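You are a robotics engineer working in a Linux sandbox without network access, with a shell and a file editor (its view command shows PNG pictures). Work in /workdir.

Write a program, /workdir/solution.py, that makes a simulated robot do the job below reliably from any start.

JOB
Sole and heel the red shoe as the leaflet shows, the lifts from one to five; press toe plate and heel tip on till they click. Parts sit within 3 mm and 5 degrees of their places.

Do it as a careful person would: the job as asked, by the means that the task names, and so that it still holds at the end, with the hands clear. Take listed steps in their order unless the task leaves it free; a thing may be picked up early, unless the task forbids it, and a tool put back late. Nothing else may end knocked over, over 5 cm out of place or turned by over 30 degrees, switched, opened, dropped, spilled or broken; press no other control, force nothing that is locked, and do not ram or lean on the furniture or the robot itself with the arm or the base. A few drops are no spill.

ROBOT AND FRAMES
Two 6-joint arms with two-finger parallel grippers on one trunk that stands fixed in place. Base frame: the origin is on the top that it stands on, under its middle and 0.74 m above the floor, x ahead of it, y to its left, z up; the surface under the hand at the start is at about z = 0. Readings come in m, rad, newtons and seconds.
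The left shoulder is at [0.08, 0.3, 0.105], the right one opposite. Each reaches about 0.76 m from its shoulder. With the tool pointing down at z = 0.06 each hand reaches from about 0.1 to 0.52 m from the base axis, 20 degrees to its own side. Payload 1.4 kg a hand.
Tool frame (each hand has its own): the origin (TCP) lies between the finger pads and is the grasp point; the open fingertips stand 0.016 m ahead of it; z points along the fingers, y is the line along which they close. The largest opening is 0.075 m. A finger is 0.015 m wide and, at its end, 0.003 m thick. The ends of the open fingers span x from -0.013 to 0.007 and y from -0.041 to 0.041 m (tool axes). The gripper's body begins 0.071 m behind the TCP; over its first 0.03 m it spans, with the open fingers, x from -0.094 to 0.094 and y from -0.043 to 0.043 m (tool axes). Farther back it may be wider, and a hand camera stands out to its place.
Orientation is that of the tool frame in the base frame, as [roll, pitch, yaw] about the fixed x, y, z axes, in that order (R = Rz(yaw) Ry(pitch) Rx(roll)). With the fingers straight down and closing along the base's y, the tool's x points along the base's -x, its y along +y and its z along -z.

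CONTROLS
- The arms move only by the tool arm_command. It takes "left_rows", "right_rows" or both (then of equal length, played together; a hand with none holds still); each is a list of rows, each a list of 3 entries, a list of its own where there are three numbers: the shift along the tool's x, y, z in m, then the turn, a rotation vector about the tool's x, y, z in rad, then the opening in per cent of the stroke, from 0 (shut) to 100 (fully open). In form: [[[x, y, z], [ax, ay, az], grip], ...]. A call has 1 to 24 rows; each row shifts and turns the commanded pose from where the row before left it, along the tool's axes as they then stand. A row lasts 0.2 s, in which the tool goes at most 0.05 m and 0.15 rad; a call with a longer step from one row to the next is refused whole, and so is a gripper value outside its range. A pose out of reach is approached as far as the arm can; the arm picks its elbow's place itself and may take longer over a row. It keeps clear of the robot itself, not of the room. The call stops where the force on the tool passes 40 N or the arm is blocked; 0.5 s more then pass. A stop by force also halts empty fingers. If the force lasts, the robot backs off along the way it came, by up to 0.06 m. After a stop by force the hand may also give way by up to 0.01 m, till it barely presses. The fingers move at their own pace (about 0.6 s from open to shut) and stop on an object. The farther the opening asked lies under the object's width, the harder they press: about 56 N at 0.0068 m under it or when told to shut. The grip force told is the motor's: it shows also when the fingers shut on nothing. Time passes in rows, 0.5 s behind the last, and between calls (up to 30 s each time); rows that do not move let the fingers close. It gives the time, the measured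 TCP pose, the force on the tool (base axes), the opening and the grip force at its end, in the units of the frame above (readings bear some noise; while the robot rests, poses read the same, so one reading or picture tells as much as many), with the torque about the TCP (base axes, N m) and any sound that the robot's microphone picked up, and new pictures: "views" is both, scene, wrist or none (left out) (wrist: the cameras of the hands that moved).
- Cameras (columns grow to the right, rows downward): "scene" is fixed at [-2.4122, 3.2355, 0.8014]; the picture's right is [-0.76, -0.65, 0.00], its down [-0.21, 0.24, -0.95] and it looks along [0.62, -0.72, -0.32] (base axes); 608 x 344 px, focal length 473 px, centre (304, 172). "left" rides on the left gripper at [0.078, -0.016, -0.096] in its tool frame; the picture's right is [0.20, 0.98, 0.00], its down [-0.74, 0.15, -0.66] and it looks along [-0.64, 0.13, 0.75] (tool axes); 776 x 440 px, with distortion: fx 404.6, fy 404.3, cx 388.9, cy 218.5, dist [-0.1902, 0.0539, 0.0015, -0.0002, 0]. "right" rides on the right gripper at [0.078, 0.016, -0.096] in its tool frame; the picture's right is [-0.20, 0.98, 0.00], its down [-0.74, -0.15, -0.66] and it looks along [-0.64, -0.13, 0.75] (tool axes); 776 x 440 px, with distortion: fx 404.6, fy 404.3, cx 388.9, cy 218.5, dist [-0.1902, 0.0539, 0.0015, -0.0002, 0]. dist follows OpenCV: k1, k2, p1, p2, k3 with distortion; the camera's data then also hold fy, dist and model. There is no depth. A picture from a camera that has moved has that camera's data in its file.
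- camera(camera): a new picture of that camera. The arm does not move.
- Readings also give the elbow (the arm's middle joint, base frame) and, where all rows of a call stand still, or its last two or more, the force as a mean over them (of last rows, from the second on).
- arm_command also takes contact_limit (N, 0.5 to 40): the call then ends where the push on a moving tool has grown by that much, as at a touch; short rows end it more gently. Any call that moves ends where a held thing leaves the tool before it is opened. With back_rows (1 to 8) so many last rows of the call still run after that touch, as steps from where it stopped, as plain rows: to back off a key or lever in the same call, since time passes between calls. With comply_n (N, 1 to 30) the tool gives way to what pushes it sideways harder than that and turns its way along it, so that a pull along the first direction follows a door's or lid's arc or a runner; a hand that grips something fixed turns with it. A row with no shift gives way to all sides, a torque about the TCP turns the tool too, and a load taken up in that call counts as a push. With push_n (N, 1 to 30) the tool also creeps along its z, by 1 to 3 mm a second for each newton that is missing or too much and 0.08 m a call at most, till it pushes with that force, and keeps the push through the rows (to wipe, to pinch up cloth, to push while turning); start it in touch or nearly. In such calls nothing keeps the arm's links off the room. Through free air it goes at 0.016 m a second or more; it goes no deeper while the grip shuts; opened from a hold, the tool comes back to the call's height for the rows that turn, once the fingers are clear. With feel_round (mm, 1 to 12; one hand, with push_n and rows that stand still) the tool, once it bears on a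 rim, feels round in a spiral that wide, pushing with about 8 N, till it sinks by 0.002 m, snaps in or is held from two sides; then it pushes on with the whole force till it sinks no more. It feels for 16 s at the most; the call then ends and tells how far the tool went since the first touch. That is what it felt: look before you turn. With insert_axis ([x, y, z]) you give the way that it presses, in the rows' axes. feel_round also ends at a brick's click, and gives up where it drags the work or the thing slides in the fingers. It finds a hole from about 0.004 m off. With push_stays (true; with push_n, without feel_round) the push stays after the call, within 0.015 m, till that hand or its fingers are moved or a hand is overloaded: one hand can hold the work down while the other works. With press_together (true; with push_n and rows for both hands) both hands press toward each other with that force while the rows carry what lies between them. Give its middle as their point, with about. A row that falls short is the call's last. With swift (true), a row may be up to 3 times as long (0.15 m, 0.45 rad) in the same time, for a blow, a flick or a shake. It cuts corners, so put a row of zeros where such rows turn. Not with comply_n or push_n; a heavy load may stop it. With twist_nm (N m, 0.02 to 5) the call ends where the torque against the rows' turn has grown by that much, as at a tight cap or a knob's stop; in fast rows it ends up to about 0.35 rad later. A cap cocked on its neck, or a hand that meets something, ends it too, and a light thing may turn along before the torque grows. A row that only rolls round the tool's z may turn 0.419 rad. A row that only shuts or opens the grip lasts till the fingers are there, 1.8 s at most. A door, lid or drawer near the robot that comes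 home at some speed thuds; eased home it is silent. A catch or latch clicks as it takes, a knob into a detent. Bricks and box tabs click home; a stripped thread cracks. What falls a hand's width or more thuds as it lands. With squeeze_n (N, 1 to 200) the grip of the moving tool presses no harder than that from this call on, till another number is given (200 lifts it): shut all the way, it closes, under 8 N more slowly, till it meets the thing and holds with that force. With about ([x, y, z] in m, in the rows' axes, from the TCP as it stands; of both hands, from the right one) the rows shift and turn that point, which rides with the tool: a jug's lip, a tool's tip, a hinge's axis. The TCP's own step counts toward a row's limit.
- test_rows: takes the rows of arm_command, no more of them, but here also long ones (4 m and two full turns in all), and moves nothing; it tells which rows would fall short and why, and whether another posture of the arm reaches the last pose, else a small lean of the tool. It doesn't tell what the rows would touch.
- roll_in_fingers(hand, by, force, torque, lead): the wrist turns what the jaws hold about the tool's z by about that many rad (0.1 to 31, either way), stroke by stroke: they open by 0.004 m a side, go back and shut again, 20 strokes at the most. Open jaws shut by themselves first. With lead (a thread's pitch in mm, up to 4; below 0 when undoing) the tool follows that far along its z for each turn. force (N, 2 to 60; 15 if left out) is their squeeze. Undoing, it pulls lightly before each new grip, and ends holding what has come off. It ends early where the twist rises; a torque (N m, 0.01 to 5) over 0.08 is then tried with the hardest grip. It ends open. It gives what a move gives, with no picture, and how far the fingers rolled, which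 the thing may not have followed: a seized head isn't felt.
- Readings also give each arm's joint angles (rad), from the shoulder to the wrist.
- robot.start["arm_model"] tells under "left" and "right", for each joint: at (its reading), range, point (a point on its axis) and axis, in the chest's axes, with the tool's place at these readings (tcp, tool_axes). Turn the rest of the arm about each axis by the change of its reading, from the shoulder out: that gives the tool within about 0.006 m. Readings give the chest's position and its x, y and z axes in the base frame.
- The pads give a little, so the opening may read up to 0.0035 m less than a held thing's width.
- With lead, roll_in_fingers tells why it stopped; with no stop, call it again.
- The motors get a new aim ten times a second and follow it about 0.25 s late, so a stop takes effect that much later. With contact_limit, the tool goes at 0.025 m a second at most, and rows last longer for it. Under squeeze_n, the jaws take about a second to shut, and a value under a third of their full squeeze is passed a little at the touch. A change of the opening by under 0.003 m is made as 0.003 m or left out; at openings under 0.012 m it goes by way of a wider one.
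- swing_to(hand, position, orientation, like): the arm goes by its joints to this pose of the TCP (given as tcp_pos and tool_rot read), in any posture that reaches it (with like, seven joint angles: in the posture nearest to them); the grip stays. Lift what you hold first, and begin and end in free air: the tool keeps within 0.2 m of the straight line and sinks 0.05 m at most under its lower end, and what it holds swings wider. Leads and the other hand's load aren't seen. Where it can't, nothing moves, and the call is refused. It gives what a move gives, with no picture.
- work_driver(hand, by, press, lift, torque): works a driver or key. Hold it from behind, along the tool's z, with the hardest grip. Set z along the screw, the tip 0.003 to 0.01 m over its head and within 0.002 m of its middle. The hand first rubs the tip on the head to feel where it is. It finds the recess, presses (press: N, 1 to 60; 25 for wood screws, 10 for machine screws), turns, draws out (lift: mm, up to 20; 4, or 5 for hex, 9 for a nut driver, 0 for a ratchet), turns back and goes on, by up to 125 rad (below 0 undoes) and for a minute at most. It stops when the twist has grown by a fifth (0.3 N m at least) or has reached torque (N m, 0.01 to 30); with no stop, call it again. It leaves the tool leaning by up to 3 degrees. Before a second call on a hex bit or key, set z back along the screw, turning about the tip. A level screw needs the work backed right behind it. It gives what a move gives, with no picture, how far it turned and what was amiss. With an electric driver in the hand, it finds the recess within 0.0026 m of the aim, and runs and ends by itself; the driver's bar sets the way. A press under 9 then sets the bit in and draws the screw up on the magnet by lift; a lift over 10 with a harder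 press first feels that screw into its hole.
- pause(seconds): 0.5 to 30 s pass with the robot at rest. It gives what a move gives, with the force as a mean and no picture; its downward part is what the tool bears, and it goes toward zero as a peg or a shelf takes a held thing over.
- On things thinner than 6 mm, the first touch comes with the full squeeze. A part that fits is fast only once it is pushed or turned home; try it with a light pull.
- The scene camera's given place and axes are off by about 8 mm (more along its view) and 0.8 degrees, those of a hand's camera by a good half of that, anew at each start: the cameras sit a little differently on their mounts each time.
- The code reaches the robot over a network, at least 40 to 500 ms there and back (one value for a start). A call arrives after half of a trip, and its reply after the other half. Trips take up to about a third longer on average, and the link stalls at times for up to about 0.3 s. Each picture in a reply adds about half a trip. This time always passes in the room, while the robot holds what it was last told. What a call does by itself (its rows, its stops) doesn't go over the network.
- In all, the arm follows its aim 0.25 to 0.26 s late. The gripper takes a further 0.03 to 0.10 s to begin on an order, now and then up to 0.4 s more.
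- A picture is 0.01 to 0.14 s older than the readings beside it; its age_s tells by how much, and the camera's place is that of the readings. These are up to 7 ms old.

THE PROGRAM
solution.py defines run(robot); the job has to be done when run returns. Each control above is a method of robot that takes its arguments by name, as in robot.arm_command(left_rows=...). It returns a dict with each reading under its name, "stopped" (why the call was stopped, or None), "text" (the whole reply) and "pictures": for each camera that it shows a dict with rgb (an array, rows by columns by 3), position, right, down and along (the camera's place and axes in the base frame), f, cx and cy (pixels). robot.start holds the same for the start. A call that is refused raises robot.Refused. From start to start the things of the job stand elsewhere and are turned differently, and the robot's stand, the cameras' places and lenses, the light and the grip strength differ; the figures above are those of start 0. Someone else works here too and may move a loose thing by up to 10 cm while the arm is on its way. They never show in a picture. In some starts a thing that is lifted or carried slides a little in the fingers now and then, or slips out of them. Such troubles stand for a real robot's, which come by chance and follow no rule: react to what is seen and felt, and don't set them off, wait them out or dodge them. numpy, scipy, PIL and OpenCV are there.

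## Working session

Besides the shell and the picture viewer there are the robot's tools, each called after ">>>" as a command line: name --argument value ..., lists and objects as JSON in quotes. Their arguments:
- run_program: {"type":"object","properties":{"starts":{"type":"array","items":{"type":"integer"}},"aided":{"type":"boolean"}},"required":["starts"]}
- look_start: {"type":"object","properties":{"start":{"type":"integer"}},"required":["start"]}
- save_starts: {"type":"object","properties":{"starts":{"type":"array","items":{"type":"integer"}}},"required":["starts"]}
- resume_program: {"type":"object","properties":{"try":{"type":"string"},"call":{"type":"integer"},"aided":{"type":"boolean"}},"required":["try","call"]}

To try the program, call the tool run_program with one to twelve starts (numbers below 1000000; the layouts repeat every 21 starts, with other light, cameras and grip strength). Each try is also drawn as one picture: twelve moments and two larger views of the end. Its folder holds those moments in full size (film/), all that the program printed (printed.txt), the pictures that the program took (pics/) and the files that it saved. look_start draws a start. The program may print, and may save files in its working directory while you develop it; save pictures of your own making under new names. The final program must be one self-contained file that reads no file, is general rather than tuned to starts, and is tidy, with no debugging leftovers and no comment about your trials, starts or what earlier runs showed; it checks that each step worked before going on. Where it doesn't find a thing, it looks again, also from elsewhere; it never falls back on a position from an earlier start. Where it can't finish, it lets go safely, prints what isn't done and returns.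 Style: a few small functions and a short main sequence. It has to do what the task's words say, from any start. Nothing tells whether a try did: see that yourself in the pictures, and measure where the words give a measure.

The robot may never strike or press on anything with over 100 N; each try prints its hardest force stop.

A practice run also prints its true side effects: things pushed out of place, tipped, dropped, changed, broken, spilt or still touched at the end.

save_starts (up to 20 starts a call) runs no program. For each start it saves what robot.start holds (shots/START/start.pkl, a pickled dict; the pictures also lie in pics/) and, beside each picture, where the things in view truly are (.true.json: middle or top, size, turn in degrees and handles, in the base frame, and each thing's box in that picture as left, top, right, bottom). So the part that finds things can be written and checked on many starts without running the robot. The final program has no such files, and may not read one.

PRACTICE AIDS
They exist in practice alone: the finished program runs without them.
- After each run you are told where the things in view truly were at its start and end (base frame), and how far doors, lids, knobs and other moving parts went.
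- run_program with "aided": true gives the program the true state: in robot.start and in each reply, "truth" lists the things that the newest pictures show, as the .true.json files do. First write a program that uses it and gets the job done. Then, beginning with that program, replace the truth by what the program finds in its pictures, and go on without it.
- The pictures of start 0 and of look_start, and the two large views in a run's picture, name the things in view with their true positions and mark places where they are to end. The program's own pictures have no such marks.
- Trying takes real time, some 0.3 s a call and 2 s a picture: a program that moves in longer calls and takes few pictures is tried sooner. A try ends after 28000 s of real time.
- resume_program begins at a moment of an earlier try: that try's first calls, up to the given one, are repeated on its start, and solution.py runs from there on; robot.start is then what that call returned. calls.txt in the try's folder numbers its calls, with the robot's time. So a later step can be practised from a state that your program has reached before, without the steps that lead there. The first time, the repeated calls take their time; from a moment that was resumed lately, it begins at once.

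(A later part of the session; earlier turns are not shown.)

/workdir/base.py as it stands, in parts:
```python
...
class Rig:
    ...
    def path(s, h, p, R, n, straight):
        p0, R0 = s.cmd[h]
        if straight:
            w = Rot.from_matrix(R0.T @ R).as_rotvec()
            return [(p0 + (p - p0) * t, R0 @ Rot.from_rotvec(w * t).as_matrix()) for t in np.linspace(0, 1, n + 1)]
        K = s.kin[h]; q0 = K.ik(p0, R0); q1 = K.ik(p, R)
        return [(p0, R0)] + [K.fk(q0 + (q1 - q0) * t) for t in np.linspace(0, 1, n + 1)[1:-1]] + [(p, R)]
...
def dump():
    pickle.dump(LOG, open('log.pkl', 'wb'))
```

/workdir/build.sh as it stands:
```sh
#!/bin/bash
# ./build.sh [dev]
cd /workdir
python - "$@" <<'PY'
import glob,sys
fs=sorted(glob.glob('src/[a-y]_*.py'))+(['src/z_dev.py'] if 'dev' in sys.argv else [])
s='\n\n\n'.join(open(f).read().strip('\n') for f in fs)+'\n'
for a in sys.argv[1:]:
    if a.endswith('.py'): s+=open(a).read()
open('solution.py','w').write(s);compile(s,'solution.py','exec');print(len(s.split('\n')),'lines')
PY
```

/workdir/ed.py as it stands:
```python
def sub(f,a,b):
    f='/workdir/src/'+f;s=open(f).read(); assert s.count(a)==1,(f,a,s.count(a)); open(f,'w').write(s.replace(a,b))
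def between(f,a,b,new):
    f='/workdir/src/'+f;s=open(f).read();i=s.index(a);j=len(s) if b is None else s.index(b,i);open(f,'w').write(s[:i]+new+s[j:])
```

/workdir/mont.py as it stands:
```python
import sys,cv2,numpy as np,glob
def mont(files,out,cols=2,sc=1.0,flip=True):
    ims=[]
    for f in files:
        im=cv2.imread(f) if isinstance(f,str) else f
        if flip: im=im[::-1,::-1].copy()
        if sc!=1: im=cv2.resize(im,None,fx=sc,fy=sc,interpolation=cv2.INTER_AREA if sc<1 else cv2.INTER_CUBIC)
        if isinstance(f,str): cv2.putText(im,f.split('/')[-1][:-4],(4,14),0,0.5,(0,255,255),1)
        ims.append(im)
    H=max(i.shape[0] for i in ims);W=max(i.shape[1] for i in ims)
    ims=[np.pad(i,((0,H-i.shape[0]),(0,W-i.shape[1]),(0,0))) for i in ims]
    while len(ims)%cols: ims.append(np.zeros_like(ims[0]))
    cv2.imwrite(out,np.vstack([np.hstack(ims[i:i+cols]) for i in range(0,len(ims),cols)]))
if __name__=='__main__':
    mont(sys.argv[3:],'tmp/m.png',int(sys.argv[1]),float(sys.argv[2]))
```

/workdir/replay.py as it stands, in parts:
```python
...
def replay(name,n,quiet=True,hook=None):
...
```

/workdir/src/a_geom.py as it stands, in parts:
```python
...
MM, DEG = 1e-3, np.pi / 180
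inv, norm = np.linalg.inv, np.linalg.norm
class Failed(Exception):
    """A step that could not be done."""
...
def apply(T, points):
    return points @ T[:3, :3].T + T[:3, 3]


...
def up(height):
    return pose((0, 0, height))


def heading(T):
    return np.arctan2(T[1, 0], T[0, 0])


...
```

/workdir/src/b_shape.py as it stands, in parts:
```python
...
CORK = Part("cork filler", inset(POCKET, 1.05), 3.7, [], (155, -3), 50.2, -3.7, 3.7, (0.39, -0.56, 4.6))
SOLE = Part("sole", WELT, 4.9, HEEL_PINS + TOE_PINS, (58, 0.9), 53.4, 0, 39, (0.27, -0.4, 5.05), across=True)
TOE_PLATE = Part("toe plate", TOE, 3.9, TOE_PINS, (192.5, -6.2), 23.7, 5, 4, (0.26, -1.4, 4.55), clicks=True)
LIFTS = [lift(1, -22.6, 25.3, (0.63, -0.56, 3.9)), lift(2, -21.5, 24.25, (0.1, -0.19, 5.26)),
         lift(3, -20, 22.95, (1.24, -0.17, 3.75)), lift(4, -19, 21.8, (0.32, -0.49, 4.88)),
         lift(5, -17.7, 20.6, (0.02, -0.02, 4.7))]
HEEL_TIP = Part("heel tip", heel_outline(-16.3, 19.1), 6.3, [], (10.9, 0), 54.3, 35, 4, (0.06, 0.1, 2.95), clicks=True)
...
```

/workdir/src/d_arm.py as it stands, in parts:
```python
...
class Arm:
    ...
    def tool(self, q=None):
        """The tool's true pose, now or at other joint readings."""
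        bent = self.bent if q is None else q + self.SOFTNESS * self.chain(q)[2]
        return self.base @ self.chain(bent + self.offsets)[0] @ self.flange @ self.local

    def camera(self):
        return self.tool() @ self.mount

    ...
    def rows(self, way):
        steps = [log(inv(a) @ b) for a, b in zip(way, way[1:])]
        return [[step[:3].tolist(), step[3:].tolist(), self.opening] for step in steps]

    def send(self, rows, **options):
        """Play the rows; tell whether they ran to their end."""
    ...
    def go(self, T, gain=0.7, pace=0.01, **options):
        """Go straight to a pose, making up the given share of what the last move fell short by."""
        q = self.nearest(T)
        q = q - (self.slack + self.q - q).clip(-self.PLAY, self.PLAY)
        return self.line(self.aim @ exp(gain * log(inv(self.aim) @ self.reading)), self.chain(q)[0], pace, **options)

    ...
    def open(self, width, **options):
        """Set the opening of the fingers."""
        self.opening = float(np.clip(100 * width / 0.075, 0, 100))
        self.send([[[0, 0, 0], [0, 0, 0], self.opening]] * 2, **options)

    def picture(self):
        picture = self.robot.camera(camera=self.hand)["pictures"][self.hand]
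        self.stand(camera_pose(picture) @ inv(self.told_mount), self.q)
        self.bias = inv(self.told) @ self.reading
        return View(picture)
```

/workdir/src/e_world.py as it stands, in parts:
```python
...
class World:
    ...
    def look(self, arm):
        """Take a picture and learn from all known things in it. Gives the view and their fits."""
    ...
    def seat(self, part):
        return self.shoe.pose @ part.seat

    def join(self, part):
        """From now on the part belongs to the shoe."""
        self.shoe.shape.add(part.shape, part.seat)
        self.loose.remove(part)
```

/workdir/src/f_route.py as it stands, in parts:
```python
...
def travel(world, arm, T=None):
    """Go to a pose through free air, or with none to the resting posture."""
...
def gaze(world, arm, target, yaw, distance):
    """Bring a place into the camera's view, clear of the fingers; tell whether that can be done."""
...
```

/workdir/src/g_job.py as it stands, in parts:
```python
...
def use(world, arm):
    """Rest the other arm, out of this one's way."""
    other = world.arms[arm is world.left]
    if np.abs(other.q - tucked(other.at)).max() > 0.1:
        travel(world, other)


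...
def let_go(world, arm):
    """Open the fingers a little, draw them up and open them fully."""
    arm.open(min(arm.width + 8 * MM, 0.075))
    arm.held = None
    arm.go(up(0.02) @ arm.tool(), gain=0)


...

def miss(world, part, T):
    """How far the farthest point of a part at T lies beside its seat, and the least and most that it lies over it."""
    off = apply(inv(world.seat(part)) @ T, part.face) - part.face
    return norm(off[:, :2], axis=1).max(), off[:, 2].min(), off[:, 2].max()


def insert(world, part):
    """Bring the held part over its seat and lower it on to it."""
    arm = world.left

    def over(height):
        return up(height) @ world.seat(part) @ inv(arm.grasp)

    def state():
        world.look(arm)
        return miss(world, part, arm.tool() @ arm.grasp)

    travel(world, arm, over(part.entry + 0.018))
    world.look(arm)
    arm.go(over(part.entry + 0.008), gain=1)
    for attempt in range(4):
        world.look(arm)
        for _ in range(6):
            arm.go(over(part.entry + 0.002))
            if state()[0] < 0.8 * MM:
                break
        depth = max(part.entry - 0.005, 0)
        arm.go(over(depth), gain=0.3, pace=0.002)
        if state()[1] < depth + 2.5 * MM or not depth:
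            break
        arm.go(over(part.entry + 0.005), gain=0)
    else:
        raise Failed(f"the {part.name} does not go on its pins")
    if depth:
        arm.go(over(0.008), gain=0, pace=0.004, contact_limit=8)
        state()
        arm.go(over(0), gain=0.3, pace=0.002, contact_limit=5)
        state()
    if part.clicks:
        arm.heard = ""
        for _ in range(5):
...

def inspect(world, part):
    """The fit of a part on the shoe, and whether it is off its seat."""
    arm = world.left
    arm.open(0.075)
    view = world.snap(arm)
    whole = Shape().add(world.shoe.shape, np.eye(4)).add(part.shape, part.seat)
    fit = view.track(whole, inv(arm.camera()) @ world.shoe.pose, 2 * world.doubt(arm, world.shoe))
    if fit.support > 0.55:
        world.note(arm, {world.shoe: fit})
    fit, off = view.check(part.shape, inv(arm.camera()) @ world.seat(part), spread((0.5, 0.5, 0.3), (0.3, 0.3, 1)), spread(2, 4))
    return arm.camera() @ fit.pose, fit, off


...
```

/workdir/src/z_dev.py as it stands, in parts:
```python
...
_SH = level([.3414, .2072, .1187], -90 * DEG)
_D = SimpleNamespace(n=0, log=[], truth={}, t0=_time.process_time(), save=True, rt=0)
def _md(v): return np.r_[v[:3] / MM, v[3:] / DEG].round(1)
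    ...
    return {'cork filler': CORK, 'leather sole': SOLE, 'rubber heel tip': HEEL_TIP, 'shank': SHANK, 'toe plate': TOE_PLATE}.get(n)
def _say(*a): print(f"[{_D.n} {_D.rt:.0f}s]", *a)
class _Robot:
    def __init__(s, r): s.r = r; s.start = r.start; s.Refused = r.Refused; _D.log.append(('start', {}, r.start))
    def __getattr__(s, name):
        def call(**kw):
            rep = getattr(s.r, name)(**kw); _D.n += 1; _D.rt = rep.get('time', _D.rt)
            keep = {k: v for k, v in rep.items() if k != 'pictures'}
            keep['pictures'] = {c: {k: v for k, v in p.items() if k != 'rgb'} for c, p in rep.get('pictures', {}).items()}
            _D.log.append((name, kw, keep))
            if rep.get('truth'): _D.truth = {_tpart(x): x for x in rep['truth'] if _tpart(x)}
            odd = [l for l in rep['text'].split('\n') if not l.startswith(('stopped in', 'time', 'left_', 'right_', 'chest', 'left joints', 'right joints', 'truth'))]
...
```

```bash
cd /workdir; cat > /tmp/e.py <<'EOF'
import sys; sys.path.insert(0,'/workdir')
from ed import *
sub('d_arm.py','''    def picture(self):''','''    def feel(self, force):
        """Feel round for the pins and push straight down; tell whether something snapped home."""
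        self.heard = ""
        self.send(self.rows([self.aim] * 4), push_n=force, feel_round=3, insert_axis=(-self.tool()[2, :3]).tolist())
        self.aim = self.reading
        return "snap" in self.heard.partition("heard")[2] or "click" in self.heard.partition("heard")[2]

    def picture(self):''')
between('g_job.py','def miss','def inspect','''def miss(world, part, T):
    """How far a part at T lies beside its seat at the most, and how far over it where it meets the pins."""
    points = np.r_[part.pins[:2], part.face]
    off = apply(inv(world.seat(part)) @ T, points) - points
    return norm(off[:, :2], axis=1).max(), off[:2, 2].max()


def insert(world, part):
    """Bring the held part over its seat, lower it on to it and let it go."""
    arm = world.left

    def over(height):
        return up(height) @ world.seat(part) @ inv(arm.grasp)

    def state():
        world.look(arm)
        return miss(world, part, arm.tool() @ arm.grasp)

    travel(world, arm, over(part.entry + 0.018))
    world.look(arm)
    arm.go(over(part.entry + 0.006), gain=1)
    if part is HEEL_TIP:
        arm.open(0, squeeze_n=200)
    for attempt in range(4):
        world.look(arm)
        for _ in range(6):
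            arm.go(over(part.entry + 0.002))
            if state()[0] < 0.8 * MM:
                break
        depth = max(part.entry - 0.005, 0)
        arm.go(over(depth), gain=0.3, pace=0.002)
        if part.clicks:
            state()
            if arm.feel(25 if attempt == 0 else 30):
                break
        elif part is CORK or state()[1] < depth + 2.5 * MM:
            break
        else:
            arm.feel(8)
            if state()[1] < depth:
                break
        arm.go(up(0.008) @ arm.tool(), gain=0)
    else:
        raise Failed(f"the {part.name} does not go on its pins")
    if state()[1] > 0.01:
        arm.go(over(0.008), gain=0, pace=0.004, contact_limit=8)
        state()
        arm.go(over(0), gain=0.3, pace=0.002, contact_limit=5)
        state()
    let_go(world, arm)


''')
sub('z_dev.py','''def _say(*a): print(f"[{_D.n} {_D.rt:.0f}s]", *a)''','''def _say(*a):
    s = f"[{_D.n} {_D.rt:.0f}s] " + ' '.join(map(str, a))
    with open('log.txt', 'a') as h: h.write(s + '\\n')
    if _D.loud: print(s)
def print(*a, _p=print):
    _p(*a)
    if not _D.loud:
        with open('log.txt', 'a') as h: h.write('>>>> ' + ' '.join(map(str, a)) + '\\n')''')
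sub('z_dev.py','save=True, rt=0','save=True, rt=0, loud=False')
EOF
python /tmp/e.py
cat > ex7.py <<'EOF'
def _tour(world):
    left, right = world.arms
    for arm, views in (left, [(0.05, 90, 0.21), (0.13, 60, 0.2), (0.06, 20, 0.22), (0.07, 130, 0.2), (0.02, 50, .17), (0.01, 110, .16), (.17, 70, .16)]), (right, [(0.14, 140, 0.23), (0.12, 110, 0.22), (0.15, 170, 0.21)]):
        use(world, arm)
        for along, yaw, distance in views:
            if gaze(world, arm, apply(world.shoe.pose, np.array([along, 0, 0.03])), heading(world.shoe.pose) + yaw * DEG, distance):
                world.look(arm)
        travel(world, arm)
_fit = fit_part
def fit_part(world, part):
    _fit(world, part)
    if part in (CORK, SOLE, TOE_PLATE, LIFTS[0], LIFTS[2], LIFTS[4], HEEL_TIP): _say('tour'); _tour(world)
EOF
./build.sh dev ex7.py
```

```text
1296 lines
```

>>> run_program --starts '[2,3]' --aided true

```text
start 2: the program ran to its end; ended at 402 s after 310 calls; force stops 20, the hardest at 62 N; side effects: none; picture: runs/016_start2/film.png
truly, at the start (base frame, m): shank middle [0.297, 0.48, 0.039], turned -102.0 degrees; leather sole middle [0.393, 0.405, 0.04], turned -102.0 degrees; heel lift middle [0.44, -0.192, 0.023], turned -98.0 degrees; heel lift middle [0.368, -0.09, 0.023], turned -98.0 degrees; heel lift middle [0.536, -0.113, 0.023], turned -98.0 degrees; heel lift middle [0.355, -0.183, 0.023], turned -98.0 degrees; heel lift middle [0.452, -0.103, 0.023], turned -98.0 degrees; rubber heel tip middle [0.524, -0.206, 0.023], turned -98.0 degrees; parts board middle [0.335, 0.418, 0.027], turned -102.0 degrees; parts board middle [0.445, -0.151, 0.01], turned -98.0 degrees; leaflet middle [0.612, 0.226, 0.133], turned -89.0 degrees
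truly, at the end (base frame, m): leather sole middle [0.339, 0.115, 0.139], turned -90.0 degrees; heel lift middle [0.44, -0.192, 0.023], turned -98.0 degrees; heel lift middle [0.368, -0.09, 0.023], turned -98.0 degrees; heel lift middle [0.536, -0.113, 0.023], turned -98.0 degrees; heel lift middle [0.355, -0.183, 0.023], turned -98.0 degrees; heel lift middle [0.452, -0.103, 0.023], turned -98.0 degrees; toe plate middle [0.285, 0.358, 0.01], turned -106.0 degrees; rubber heel tip middle [0.524, -0.206, 0.023], turned -98.0 degrees; parts board middle [0.352, 0.436, 0.027], turned -103.0 degrees; parts board middle [0.445, -0.151, 0.01], turned -98.0 degrees; leaflet middle [0.612, 0.226, 0.133], turned -89.0 degrees
a part slipped from the fingers
a part slipped from the fingers
a part slipped from the fingers
a part slipped from the fingers
a part slipped from the fingers
a part slipped from the fingers
Stopped: the toe plate could not be set. Not done: toe plate, lift 1, lift 2, lift 3, lift 4, lift 5, heel tip.
cpu 32

start 3: the program ran to its end; ended at 1000 s after 740 calls; force stops 0; side effects: none; picture: runs/016_start3/film.png
truly, at the start (base frame, m): cork filler middle [0.256, 0.359, 0.022], turned -111.0 degrees; leather sole middle [0.376, 0.371, 0.04], turned -111.0 degrees; heel lift middle [0.319, -0.195, 0.023], turned -122.0 degrees; heel lift middle [0.294, -0.072, 0.023], turned -122.0 degrees; heel lift middle [0.439, -0.162, 0.023], turned -122.0 degrees; heel lift middle [0.366, -0.119, 0.023], turned -122.0 degrees; rubber heel tip middle [0.389, -0.242, 0.023], turned -122.0 degrees; parts board middle [0.321, 0.392, 0.027], turned -111.0 degrees; leaflet middle [0.599, 0.28, 0.133], turned -89.0 degrees; parts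 board middle [0.341, -0.159, 0.01], turned -122.0 degrees
truly, at the end (base frame, m): leather sole middle [0.339, 0.115, 0.139], turned -90.0 degrees; heel lift middle [0.341, 0.199, 0.127], turned -90.0 degrees; heel lift middle [0.341, 0.199, 0.133], turned -90.0 degrees; heel lift middle [0.341, 0.199, 0.139], turned -90.0 degrees; heel lift middle [0.341, 0.198, 0.145], turned -90.0 degrees; heel lift middle [0.341, 0.196, 0.151], turned -91.0 degrees; toe plate middle [0.336, 0.014, 0.16], turned -90.0 degrees; rubber heel tip middle [0.341, 0.196, 0.158], turned -90.0 degrees; parts board middle [0.321, 0.392, 0.027], turned -111.0 degrees; parts board middle [0.341, -0.159, 0.01], turned -122.0 degrees; leaflet middle [0.599, 0.28, 0.133], turned -89.0 degrees
cpu 96
```

```bash
cd /workdir; grep -n "fit_part toe" runs/016_start2/log.txt; awk '/fit_part toe/{f=1} f' runs/016_start2/log.txt | cut -c1-220 | head -60
```

```text
100:[165 240s] fit_part toe plate
[165 240s] fit_part toe plate
[167 243s]   look l shoe:0.67/0.3 toepl:0.85/1.3 loc [ 0.2 -0.1  0.1] F [-0.1  0.9  1.3] 
[167 243s] choose_grip toe plate
[172 243s]   grip left tilt 18 True at [ 255.1  314.3   19.8   -0.    -0.1 -102.2]
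[172 243s] pick left toe plate 
[175 247s]   look l shoe:0.71/0.2 toepl:0.83/1.2 loc [-0.2 -0.   0.1] F [ 3.4 -0.3  1.8] 
[177 249s]   look l toepl:0.82/1.2 loc [-0.   0.1  0. ] F [-0.2  0.4  2.1] 
[180 252s]   look l shoe:0.52/0.4 toepl:0.82/1.2 loc [-0.1  0.  -0.1] F [1.2 1.1 1.9] 
[182 254s]   look l shoe:0.54/0.3 toepl:0.83/1.2 loc [ 0.   0.1 -0.1] F [-0.1  0.4  0.5] 
[184 255s]   look l shoe:0.68/0.2 toepl:0.82/1.2 loc [ 0.   0.1 -0.1] F [-1.3  2.   1.3] 
[186 256s]   look l shoe:0.65/0.3 toepl:0.83/1.2 loc [-0.  -0.3  0.1] F [2.  0.3 0.6] 
[190 260s]   look l shoe:0.62/0.4 loc [ 0.  -0.3  0.4] F [-0.4 -0.1 -2.6] 
[190 260s] insert toe plate
[191 263s]    !! stopped in row 7 (left hand): the held thing left the tool; the commanded p ['heard: thud']
[193 267s]   held LOST width 0.0
>>>> a part slipped from the fingers
[193 267s] seek toe plate
[195 272s]   look l shoe:0.76/0.6 loc [ 0.1 -0.3  0.1] F [0.2 0.1 0.4] 
[197 274s]   look l toepl:0.78/1.1 loc [ 0.1 -0.2  0.1] F [-1.4 -0.5  0. ] 
[197 274s] choose_grip toe plate
[198 274s]   grip left tilt 21 True at [ 261.   337.4    8.4    0.    -0.  -105.1]
[198 274s] pick left toe plate 
[201 281s]   look l shoe:0.69/0.2 toepl:0.83/1.2 loc [-0.1  0.3  0.2] F [3.5 1.  1.1] 
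[203 283s]   look l toepl:0.85/1.2 loc [-0.2 -0.2 -0. ] F [-0.2 -1.   1.8] 
[206 286s]   look l toepl:0.85/1.2 loc [-1.   0.5 -0.6] F [-2.5  0.9 19.3] 
[207 288s]    !! stopped in row 2 (left hand): the force on the tool passed its limit at 55  ['stops so far: 1, the hardest at 55 N']
[208 288s]   look l toepl:0.86/1.2 loc [-1.1  0.7 -0.8] F [-3.2  0.7 15.3] 
[209 289s]    !! stopped in row 2 (left hand): the force on the tool passed its limit at 55  ['stops so far: 2, the hardest at 55 N']
[210 289s]   look l toepl:0.85/1.2 loc [-0.7  0.6 -0.5] F [-2.8  0.7 16.2] 
[211 291s]    !! stopped in row 2 (left hand): the force on the tool passed its limit at 55  ['stops so far: 3, the hardest at 55 N']
[212 291s]   look l shoe:0.51/0.4 toepl:0.84/1.2 loc [-0.4  0.8 -1.2] F [-3.5  1.5 16. ] 
[213 293s]    !! stopped in row 2 (left hand): the force on the tool passed its limit at 62  ['stops so far: 4, the hardest at 62 N']
[214 294s]    !! None ['stops so far: 4, the hardest at 62 N']
[215 296s]    !! None ['stops so far: 4, the hardest at 62 N']
[216 296s]   held LOST width 0.0
>>>> a part slipped from the fingers
[216 296s] seek toe plate
[217 298s]    !! None ['stops so far: 4, the hardest at 62 N']
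[218 298s]   look l shoe:0.74/0.6 loc [ 0.1 -0.6  0.1] F [-2.3  0.  -1.4] 
[219 300s]    !! None ['stops so far: 4, the hardest at 62 N']
[220 300s]   look l toepl:0.74/1.1 loc [0.  0.1 0. ] F [2.2 0.  0.9] 
[220 300s] choose_grip toe plate
[221 300s]   grip left tilt 21 True at [ 265.3  342.7    8.3    0.1   -0.1 -105.4]
[221 300s] pick left toe plate 
[222 302s]    !! None ['stops so far: 4, the hardest at 62 N']
[223 307s]    !! None ['stops so far: 4, the hardest at 62 N']
[224 307s]   look l shoe:0.69/0.2 toepl:0.80/1.2 loc [-0.2 -0.1  0.2] F [3.  0.  1.8] 
[225 309s]    !! None ['stops so far: 4, the hardest at 62 N']
[226 309s]   look l toepl:0.87/1.2 loc [0.  0.1 0.1] F [ 0.6 -0.5  2.3] 
[227 310s]    !! None ['stops so far: 4, the hardest at 62 N']
[228 311s]    !! None ['stops so far: 4, the hardest at 62 N']
[229 311s]   look l toepl:0.82/1.2 loc [-1.5  1.3 -1.2] F [-3.6  3.8 20.7] 
[230 313s]    !! stopped in row 2 (left hand): the force on the tool passed its limit at 61  ['stops so far: 5, the hardest at 62 N']
[231 313s]   look l toepl:0.85/1.2 loc [-1.   1.2 -0.8] F [-3.5  0.8 15.5] 
[232 315s]    !! stopped in row 2 (left hand): the force on the tool passed its limit at 54  ['stops so far: 6, the hardest at 62 N']
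[233 315s]   look l toepl:0.83/1.2 loc [-0.8  0.9 -0.6] F [-3.2  0.9 16.2] 
[234 316s]    !! stopped in row 2 (left hand): the force on the tool passed its limit at 59  ['stops so far: 7, the hardest at 62 N']
[235 316s]   look l toepl:0.83/1.2 loc [-0.7  0.7 -0.5] F [-2.9  1.8 17.1] 
[236 318s]    !! stopped in row 2 (left hand): the force on the tool passed its limit at 48  ['stops so far: 8, the hardest at 62 N']
[237 320s]    !! None ['stops so far: 8, the hardest at 62 N']
```

View /workdir/runs/016_start2/film.png

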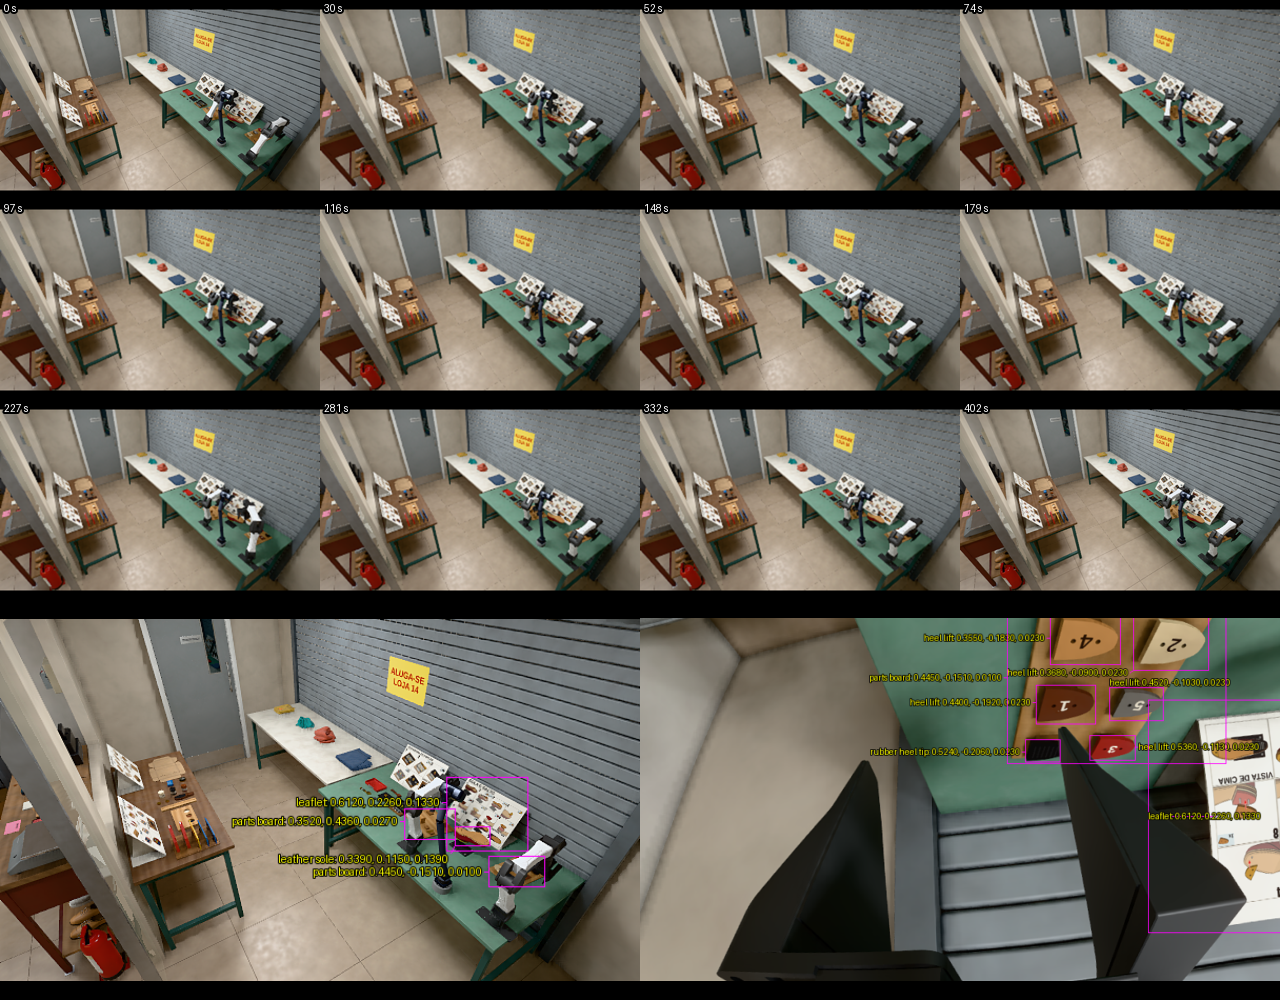

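```bash
cd /workdir; python mont.py 2 0.8 runs/016_start2/o195.jpg runs/016_start2/o197.jpg runs/016_start2/o203.jpg runs/016_start2/o208.jpg; grep -E "inspected|>>>>|!!|moved|grip " runs/016_start3/log.txt | cut -c1-200
```

```text
[30 56s] choose_grip shank
[31 56s]   grip left tilt 15 True at [ 286.1  469.6   28.     0.    -0.1 -110.5]
[46 67s]   held 0.90/0.6 moved [ 0.1  0.3  1.8 -0.  -1.5  0.3] w 0.0147
[59 81s]   held 0.79/0.6 moved [ 0.1 -0.2 -0.4  0.2  0.3 -0.1] w 0.0147
[60 83s]    !! stopped in row 5 (left hand): the force on the tool changed by as much as w []
[65 88s]   inspected shank True 0.80/0.9 [-0.4 -2.   2.3 -7.5 -0.1 -2. ] [-0.4 -0.4  2.3] yaw -5 tilt 14
[67 92s] choose_grip cork filler
[68 92s]   grip left tilt 15 True at [ 245.2  359.1   19.    -0.2   -0.1 -110.5]
[95 121s]   inspected cork filler False 0.76/1.3 [-0.4 -0.4 -0.  -0.  -0.1 -0. ] [-0.8 -1.4  0. ] yaw 0 tilt 0
[111 152s] choose_grip sole
[112 152s]   grip left tilt 15 True at [ 381.1  401.8   26.7   -0.2    0.2 -110.4]
[137 174s]   held 0.83/0.5 moved [-0.3  0.1  0.8  1.2  5.2  0.3] w 0.0522
[138 194s]    !! None ['the left tool went since the first touch: [0.0001, 0.0025, -0.0014]']
[139 194s]   held 0.78/0.5 moved [ 0.1  0.   0.1  0.1  1.5 -0.2] w 0.0521
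[144 198s]   inspected sole False 0.77/0.5 [-0.   0.1  0.   0.   0.  -0.3] [0.1 0.3 0.8] yaw 0 tilt 0
[166 236s] choose_grip toe plate
[179 236s]   grip left tilt 0 False at [ 223.9  302.7   20.5   -0.1    0.1 -110.8]
[201 259s]    !! stopped in row 2 (left hand): the force on the tool changed by as much as w []
[206 267s] choose_grip toe plate
[207 267s]   grip left tilt 18 True at [204.1 108.6   1.9  -0.1   0.1 -73.8]
[229 293s]    !! stopped in row 3 (left hand): it sank and bears again, or is held from two  ['the left tool went since the first touch: [-0.0002, 0.0006, -0.0013]', 'heard: snap']
[230 293s]   held 0.76/1.0 moved [-0.2  0.2  0.  -0.4  0.  -0. ] w 0.0224
[234 297s]   inspected toe plate False 0.84/1.2 [-0.1  0.7  0.3 -0.  -0.   0. ] [0.7 0.  0.3] yaw 0 tilt 0
[252 332s] choose_grip lift 1
[253 332s]   grip right tilt 15 False at [ 308.9 -195.7   21.1    0.1   -0.4 -122.1]
[266 347s]   held 0.70/1.1 moved [-0.3  0.1  0.   0.   0.   0.1] w 0.0594
[271 357s]    !! stopped in row 6 (right hand): the force on the tool changed by as much as  []
[277 368s] choose_grip lift 1
[278 368s]   grip left tilt 15 True at [200.2 111.9   1.3  -0.   -0.  -75. ]
[314 402s]   held 0.61/1.1 moved [ 0.2 -0.1 -0.   0.3  0.1 -0.5] w 0.0595
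[318 407s]   inspected lift 1 False 0.70/1.3 [-0.1 -0.5  0.   0.   0.  -0.1] [ 0.4 -0.4  0.4] yaw 0 tilt 0
[334 439s] choose_grip lift 2
[335 439s]   grip right tilt 15 False at [ 283.9  -72.8   20.6    0.2   -0.2 -121.7]
[354 458s]   held 0.76/1.1 moved [-0.3  0.4  0.2 -0.2  0.1 -0.1] w 0.0582
[359 468s]    !! stopped in row 6 (right hand): the force on the tool changed by as much as  []
[365 480s] choose_grip lift 2
[366 480s]   grip left tilt 15 True at [200.5 112.2   1.6  -0.1   0.1 -74.9]
[398 526s]    !! None ['the left tool went since the first touch: [-0.0005, -0.0003, 0.0]']
[411 537s]    !! stopped in row 4 (left hand): the force on the tool changed by as much as w []
[416 541s]   inspected lift 2 False 0.66/1.2 [-0.3 -1.  -0.1  0.1  0.   0.1] [-0.1 -0.4  0.4] yaw 0 tilt 0
[421 550s] choose_grip lift 3
[422 550s]   grip right tilt 15 False at [ 429.  -162.4   20.5   -0.    -0.  -121.8]
[441 578s]    !! stopped in row 6 (right hand): the force on the tool changed by as much as  []
[447 590s] choose_grip lift 3
[448 590s]   grip left tilt 15 True at [201.2 110.9   0.9  -0.2   0.  -75. ]
[472 631s]    !! None ['the left tool went since the first touch: [-0.0005, -0.0004, 0.0]']
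[489 644s]    !! stopped in row 4 (left hand): the force on the tool changed by as much as w []
[494 648s]   inspected lift 3 False 0.70/1.3 [-0.3 -0.5  0.1  0.   0.  -0. ] [-0.9 -0.4  0.4] yaw 0 tilt 0
[516 687s] choose_grip lift 4
[517 687s]   grip right tilt 15 False at [ 235.5 -152.1   20.2   -0.     0.  -121.6]
[539 715s]    !! stopped in row 2 (right hand): the force on the tool changed by as much as  []
[545 726s] choose_grip lift 4
[546 726s]   grip left tilt 15 True at [201.6 113.9   1.5  -0.1   0.1 -75.3]
[568 767s]    !! None ['the left tool went since the first touch: [-0.0005, -0.0004, 0.0]']
[590 784s]   inspected lift 4 False 0.66/1.2 [-0.3 -0.4  0.1  0.1  0.   0.1] [-0.4 -0.4  0.4] yaw 0 tilt 0
[593 791s] choose_grip lift 5
[594 791s]   grip right tilt 15 False at [ 356.1 -118.8   20.2    0.1   -0.  -121.6]
[613 818s]    !! stopped in row 6 (right hand): the force on the tool changed by as much as  []
[619 829s] choose_grip lift 5
[620 829s]   grip left tilt 15 True at [200.8 111.5   1.1  -0.2   0.1 -74.7]
[648 859s]   inspected lift 5 False 0.68/1.3 [ 0.4 -0.8 -0.2 -0.   0.1 -0.5] [ 1.  -0.4  0.4] yaw -1 tilt 0
[664 890s] choose_grip heel tip
[665 890s]   grip right tilt 15 False at [ 380.  -242.3   19.8   -0.1    0.4 -121.6]
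[678 906s]   held 0.68/1.1 moved [0.9 0.2 0.7 0.6 0.2 0.1] w 0.052
[681 913s]   held 0.58/1.2 moved [ 0.1  0.   0.   0.1  0.  -0.1] w 0.052
[683 916s]    !! stopped in row 5 (right hand): the force on the tool changed by as much as  []
[689 928s] choose_grip heel tip
[690 928s]   grip left tilt 15 True at [203.5 110.8   1.1   0.1  -0.1 -75.4]
[705 944s]   held 0.68/1.1 moved [ 0.2  0.4  0.3  0.  -0.1  0.1] w 0.0521
[712 953s]   held 0.58/1.1 moved [-0.  -0.1 -0.   0.1  0.1 -0.1] w 0.0537
[714 954s]   held 0.60/1.1 moved [-0.  -0.   0.  -0.  -0.1  0.2] w 0.0537
[719 966s]    !! stopped in row 3 (left hand): it sank and bears again, or is held from two  ['the left tool went since the first touch: [-0.0004, -0.0002, -0.0014]', 'heard: snap']
[720 966s]   held 0.70/1.1 moved [-0.   0.2  0.2 -0.1 -0.1  0.3] w 0.0537
[724 970s]   inspected heel tip True 0.68/1.3 [-0.  -0.9  1.1  0.8  0.1 -0.1] [ 0.3 -0.4  1.2] yaw 0 tilt 0
>>>> cpu 96
```

View /workdir/tmp/m.png

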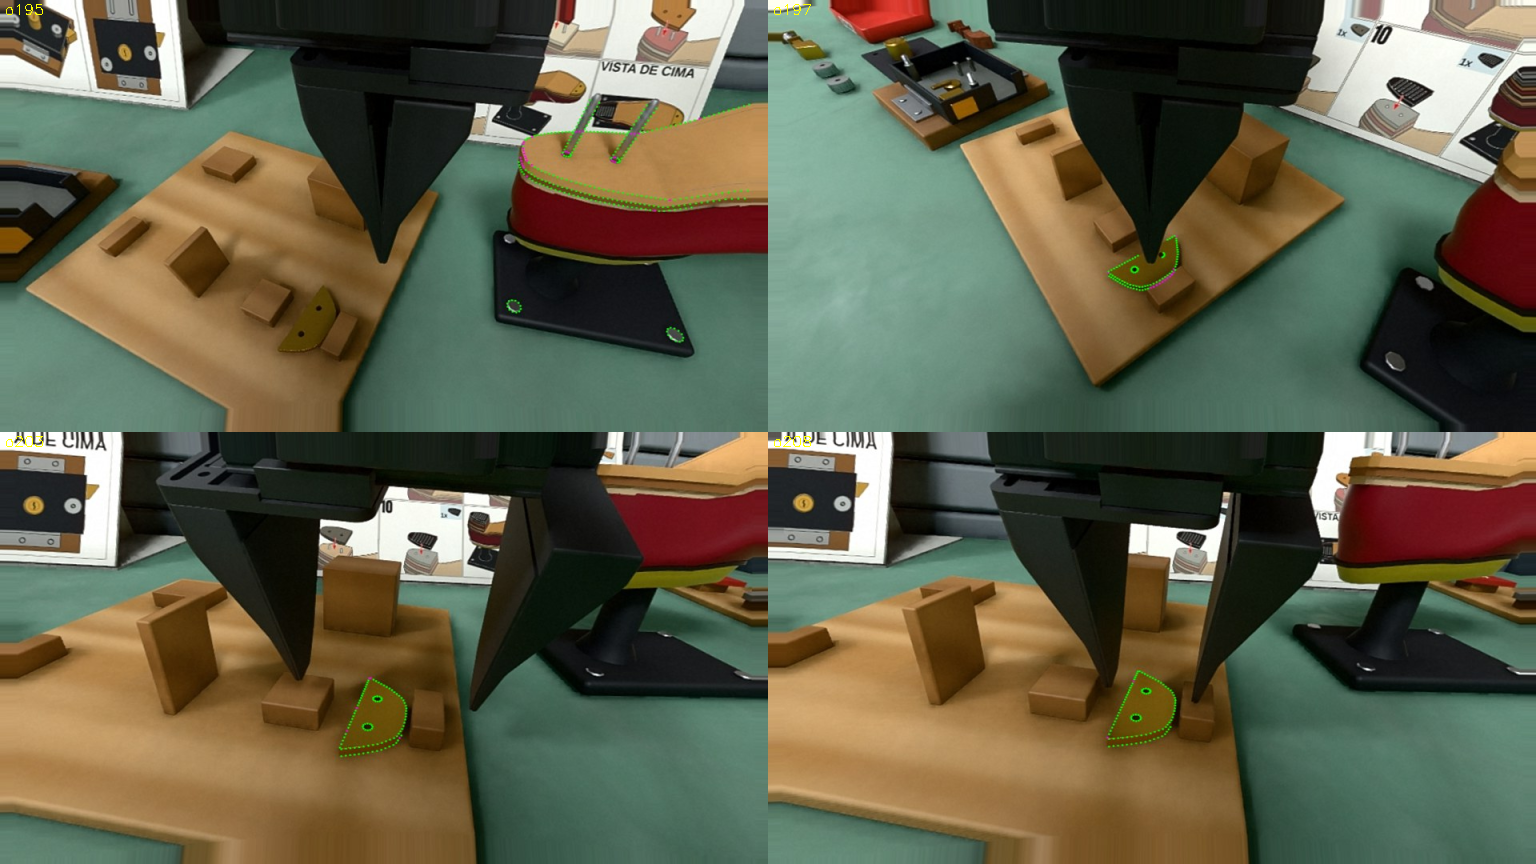

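```bash
cd /workdir; cat replay.py; python mont.py 2 0.8 $(ls runs/016_start3/o*.jpg | awk -F'o' '{n=substr($NF,1,3)+0} n>=724' | head -6); grep -n "tour" runs/016_start3/log.txt
```

```text
"""replay a logged run through its own solution.py up to call n; gives the module's globals and the world"""
from new import Run,pickle,glob,np
import io,contextlib
class Stop(BaseException): pass
def replay(name,n,quiet=True,hook=None):
    r=Run(name);G={'__name__':'sol'};exec(compile(open(r.dir+'/solution.py').read(),'sol','exec'),G);G['_D'].save=False
    W=[];init=G['World'].__init__
    def i2(s,*a): init(s,*a);W.append(s)
    G['World'].__init__=i2
    class Rb:
        start=r.log[0][2];Refused=KeyError;k=0
        def __getattr__(s,name):
            def f(**kw):
                s.k+=1
                if s.k>n: raise Stop
                nm,_,rep=r.log[s.k];assert nm==name,(s.k,nm,name);rep=dict(rep)
                if nm=='camera': rep['pictures']={kw['camera']:r.pic(s.k)}
                return rep
            return f
    if hook: hook(G)
    try:
        with contextlib.redirect_stdout(io.StringIO()) if quiet else contextlib.nullcontext(): G['_run'](G['_Robot'](Rb()))
    except Stop: pass
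    return G,W[0],r
58:[95 121s] tour
90:[144 198s] tour
138:[234 297s] tour
189:[318 407s] tour
293:[494 648s] tour
383:[648 859s] tour
433:[724 970s] tour
```

View /workdir/tmp/m.png

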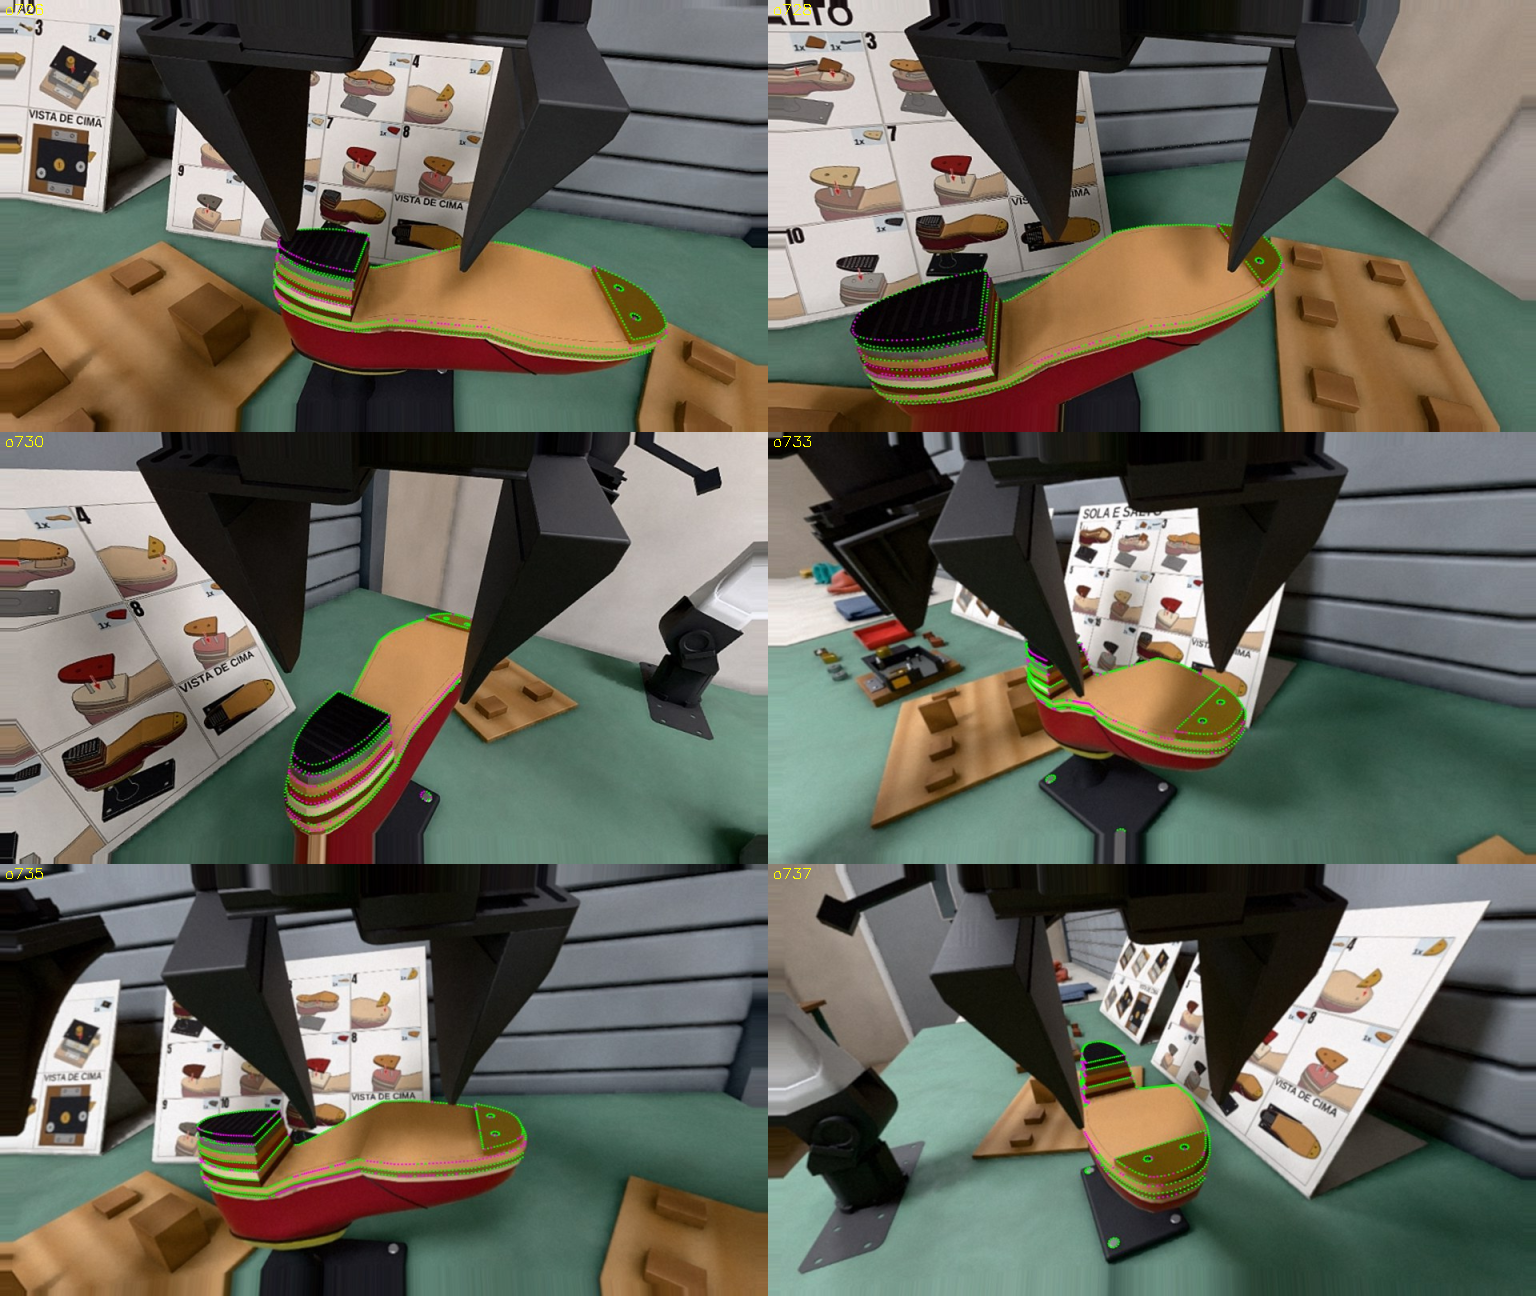

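```bash
cd /workdir; cat > collect.py <<'EOF'
import sys,pickle
from replay import *
def collect(name):
    out=[]
    def hook(G):
        W=G['World'];look=W.look;P=G['PARTS'];inv=np.linalg.inv
        def l2(w,arm):
            v,f=look(w,arm)
            b=[]
            for m,fit in f.items():
                if fit.support<.55: continue
                b.append(('shoe' if m is w.shoe else next(P.index(p) for p,k in w.places.items() if k is m),fit.pose,fit.support,fit.share))
            if arm.held: b.append((P.index(arm.held),inv(arm.mount)@arm.grasp,1,-1))
            out.append(dict(run=name,n=G['_D'].n,hand=arm.hand,bodies=b,seated=[i for i,p in enumerate(P) if p not in w.loose],width=arm.width,mount=arm.mount,eye=arm.camera(),shoe=w.shoe.pose))
            return v,f
        W.look=l2
    replay(name,10**6,hook=hook)
    pickle.dump(out,open(f'tmp/obs_{name}.pkl','wb'));print(name,len(out))
for n in sys.argv[1:]: collect(n)
EOF
export OMP_NUM_THREADS=1; (python collect.py 016_start3 2>&1 | tail -3) & (python collect.py 016_start2 011_start0 2>&1 | tail -3); wait
```

```text
016_start3 281
016_start2 113
011_start0 222
```

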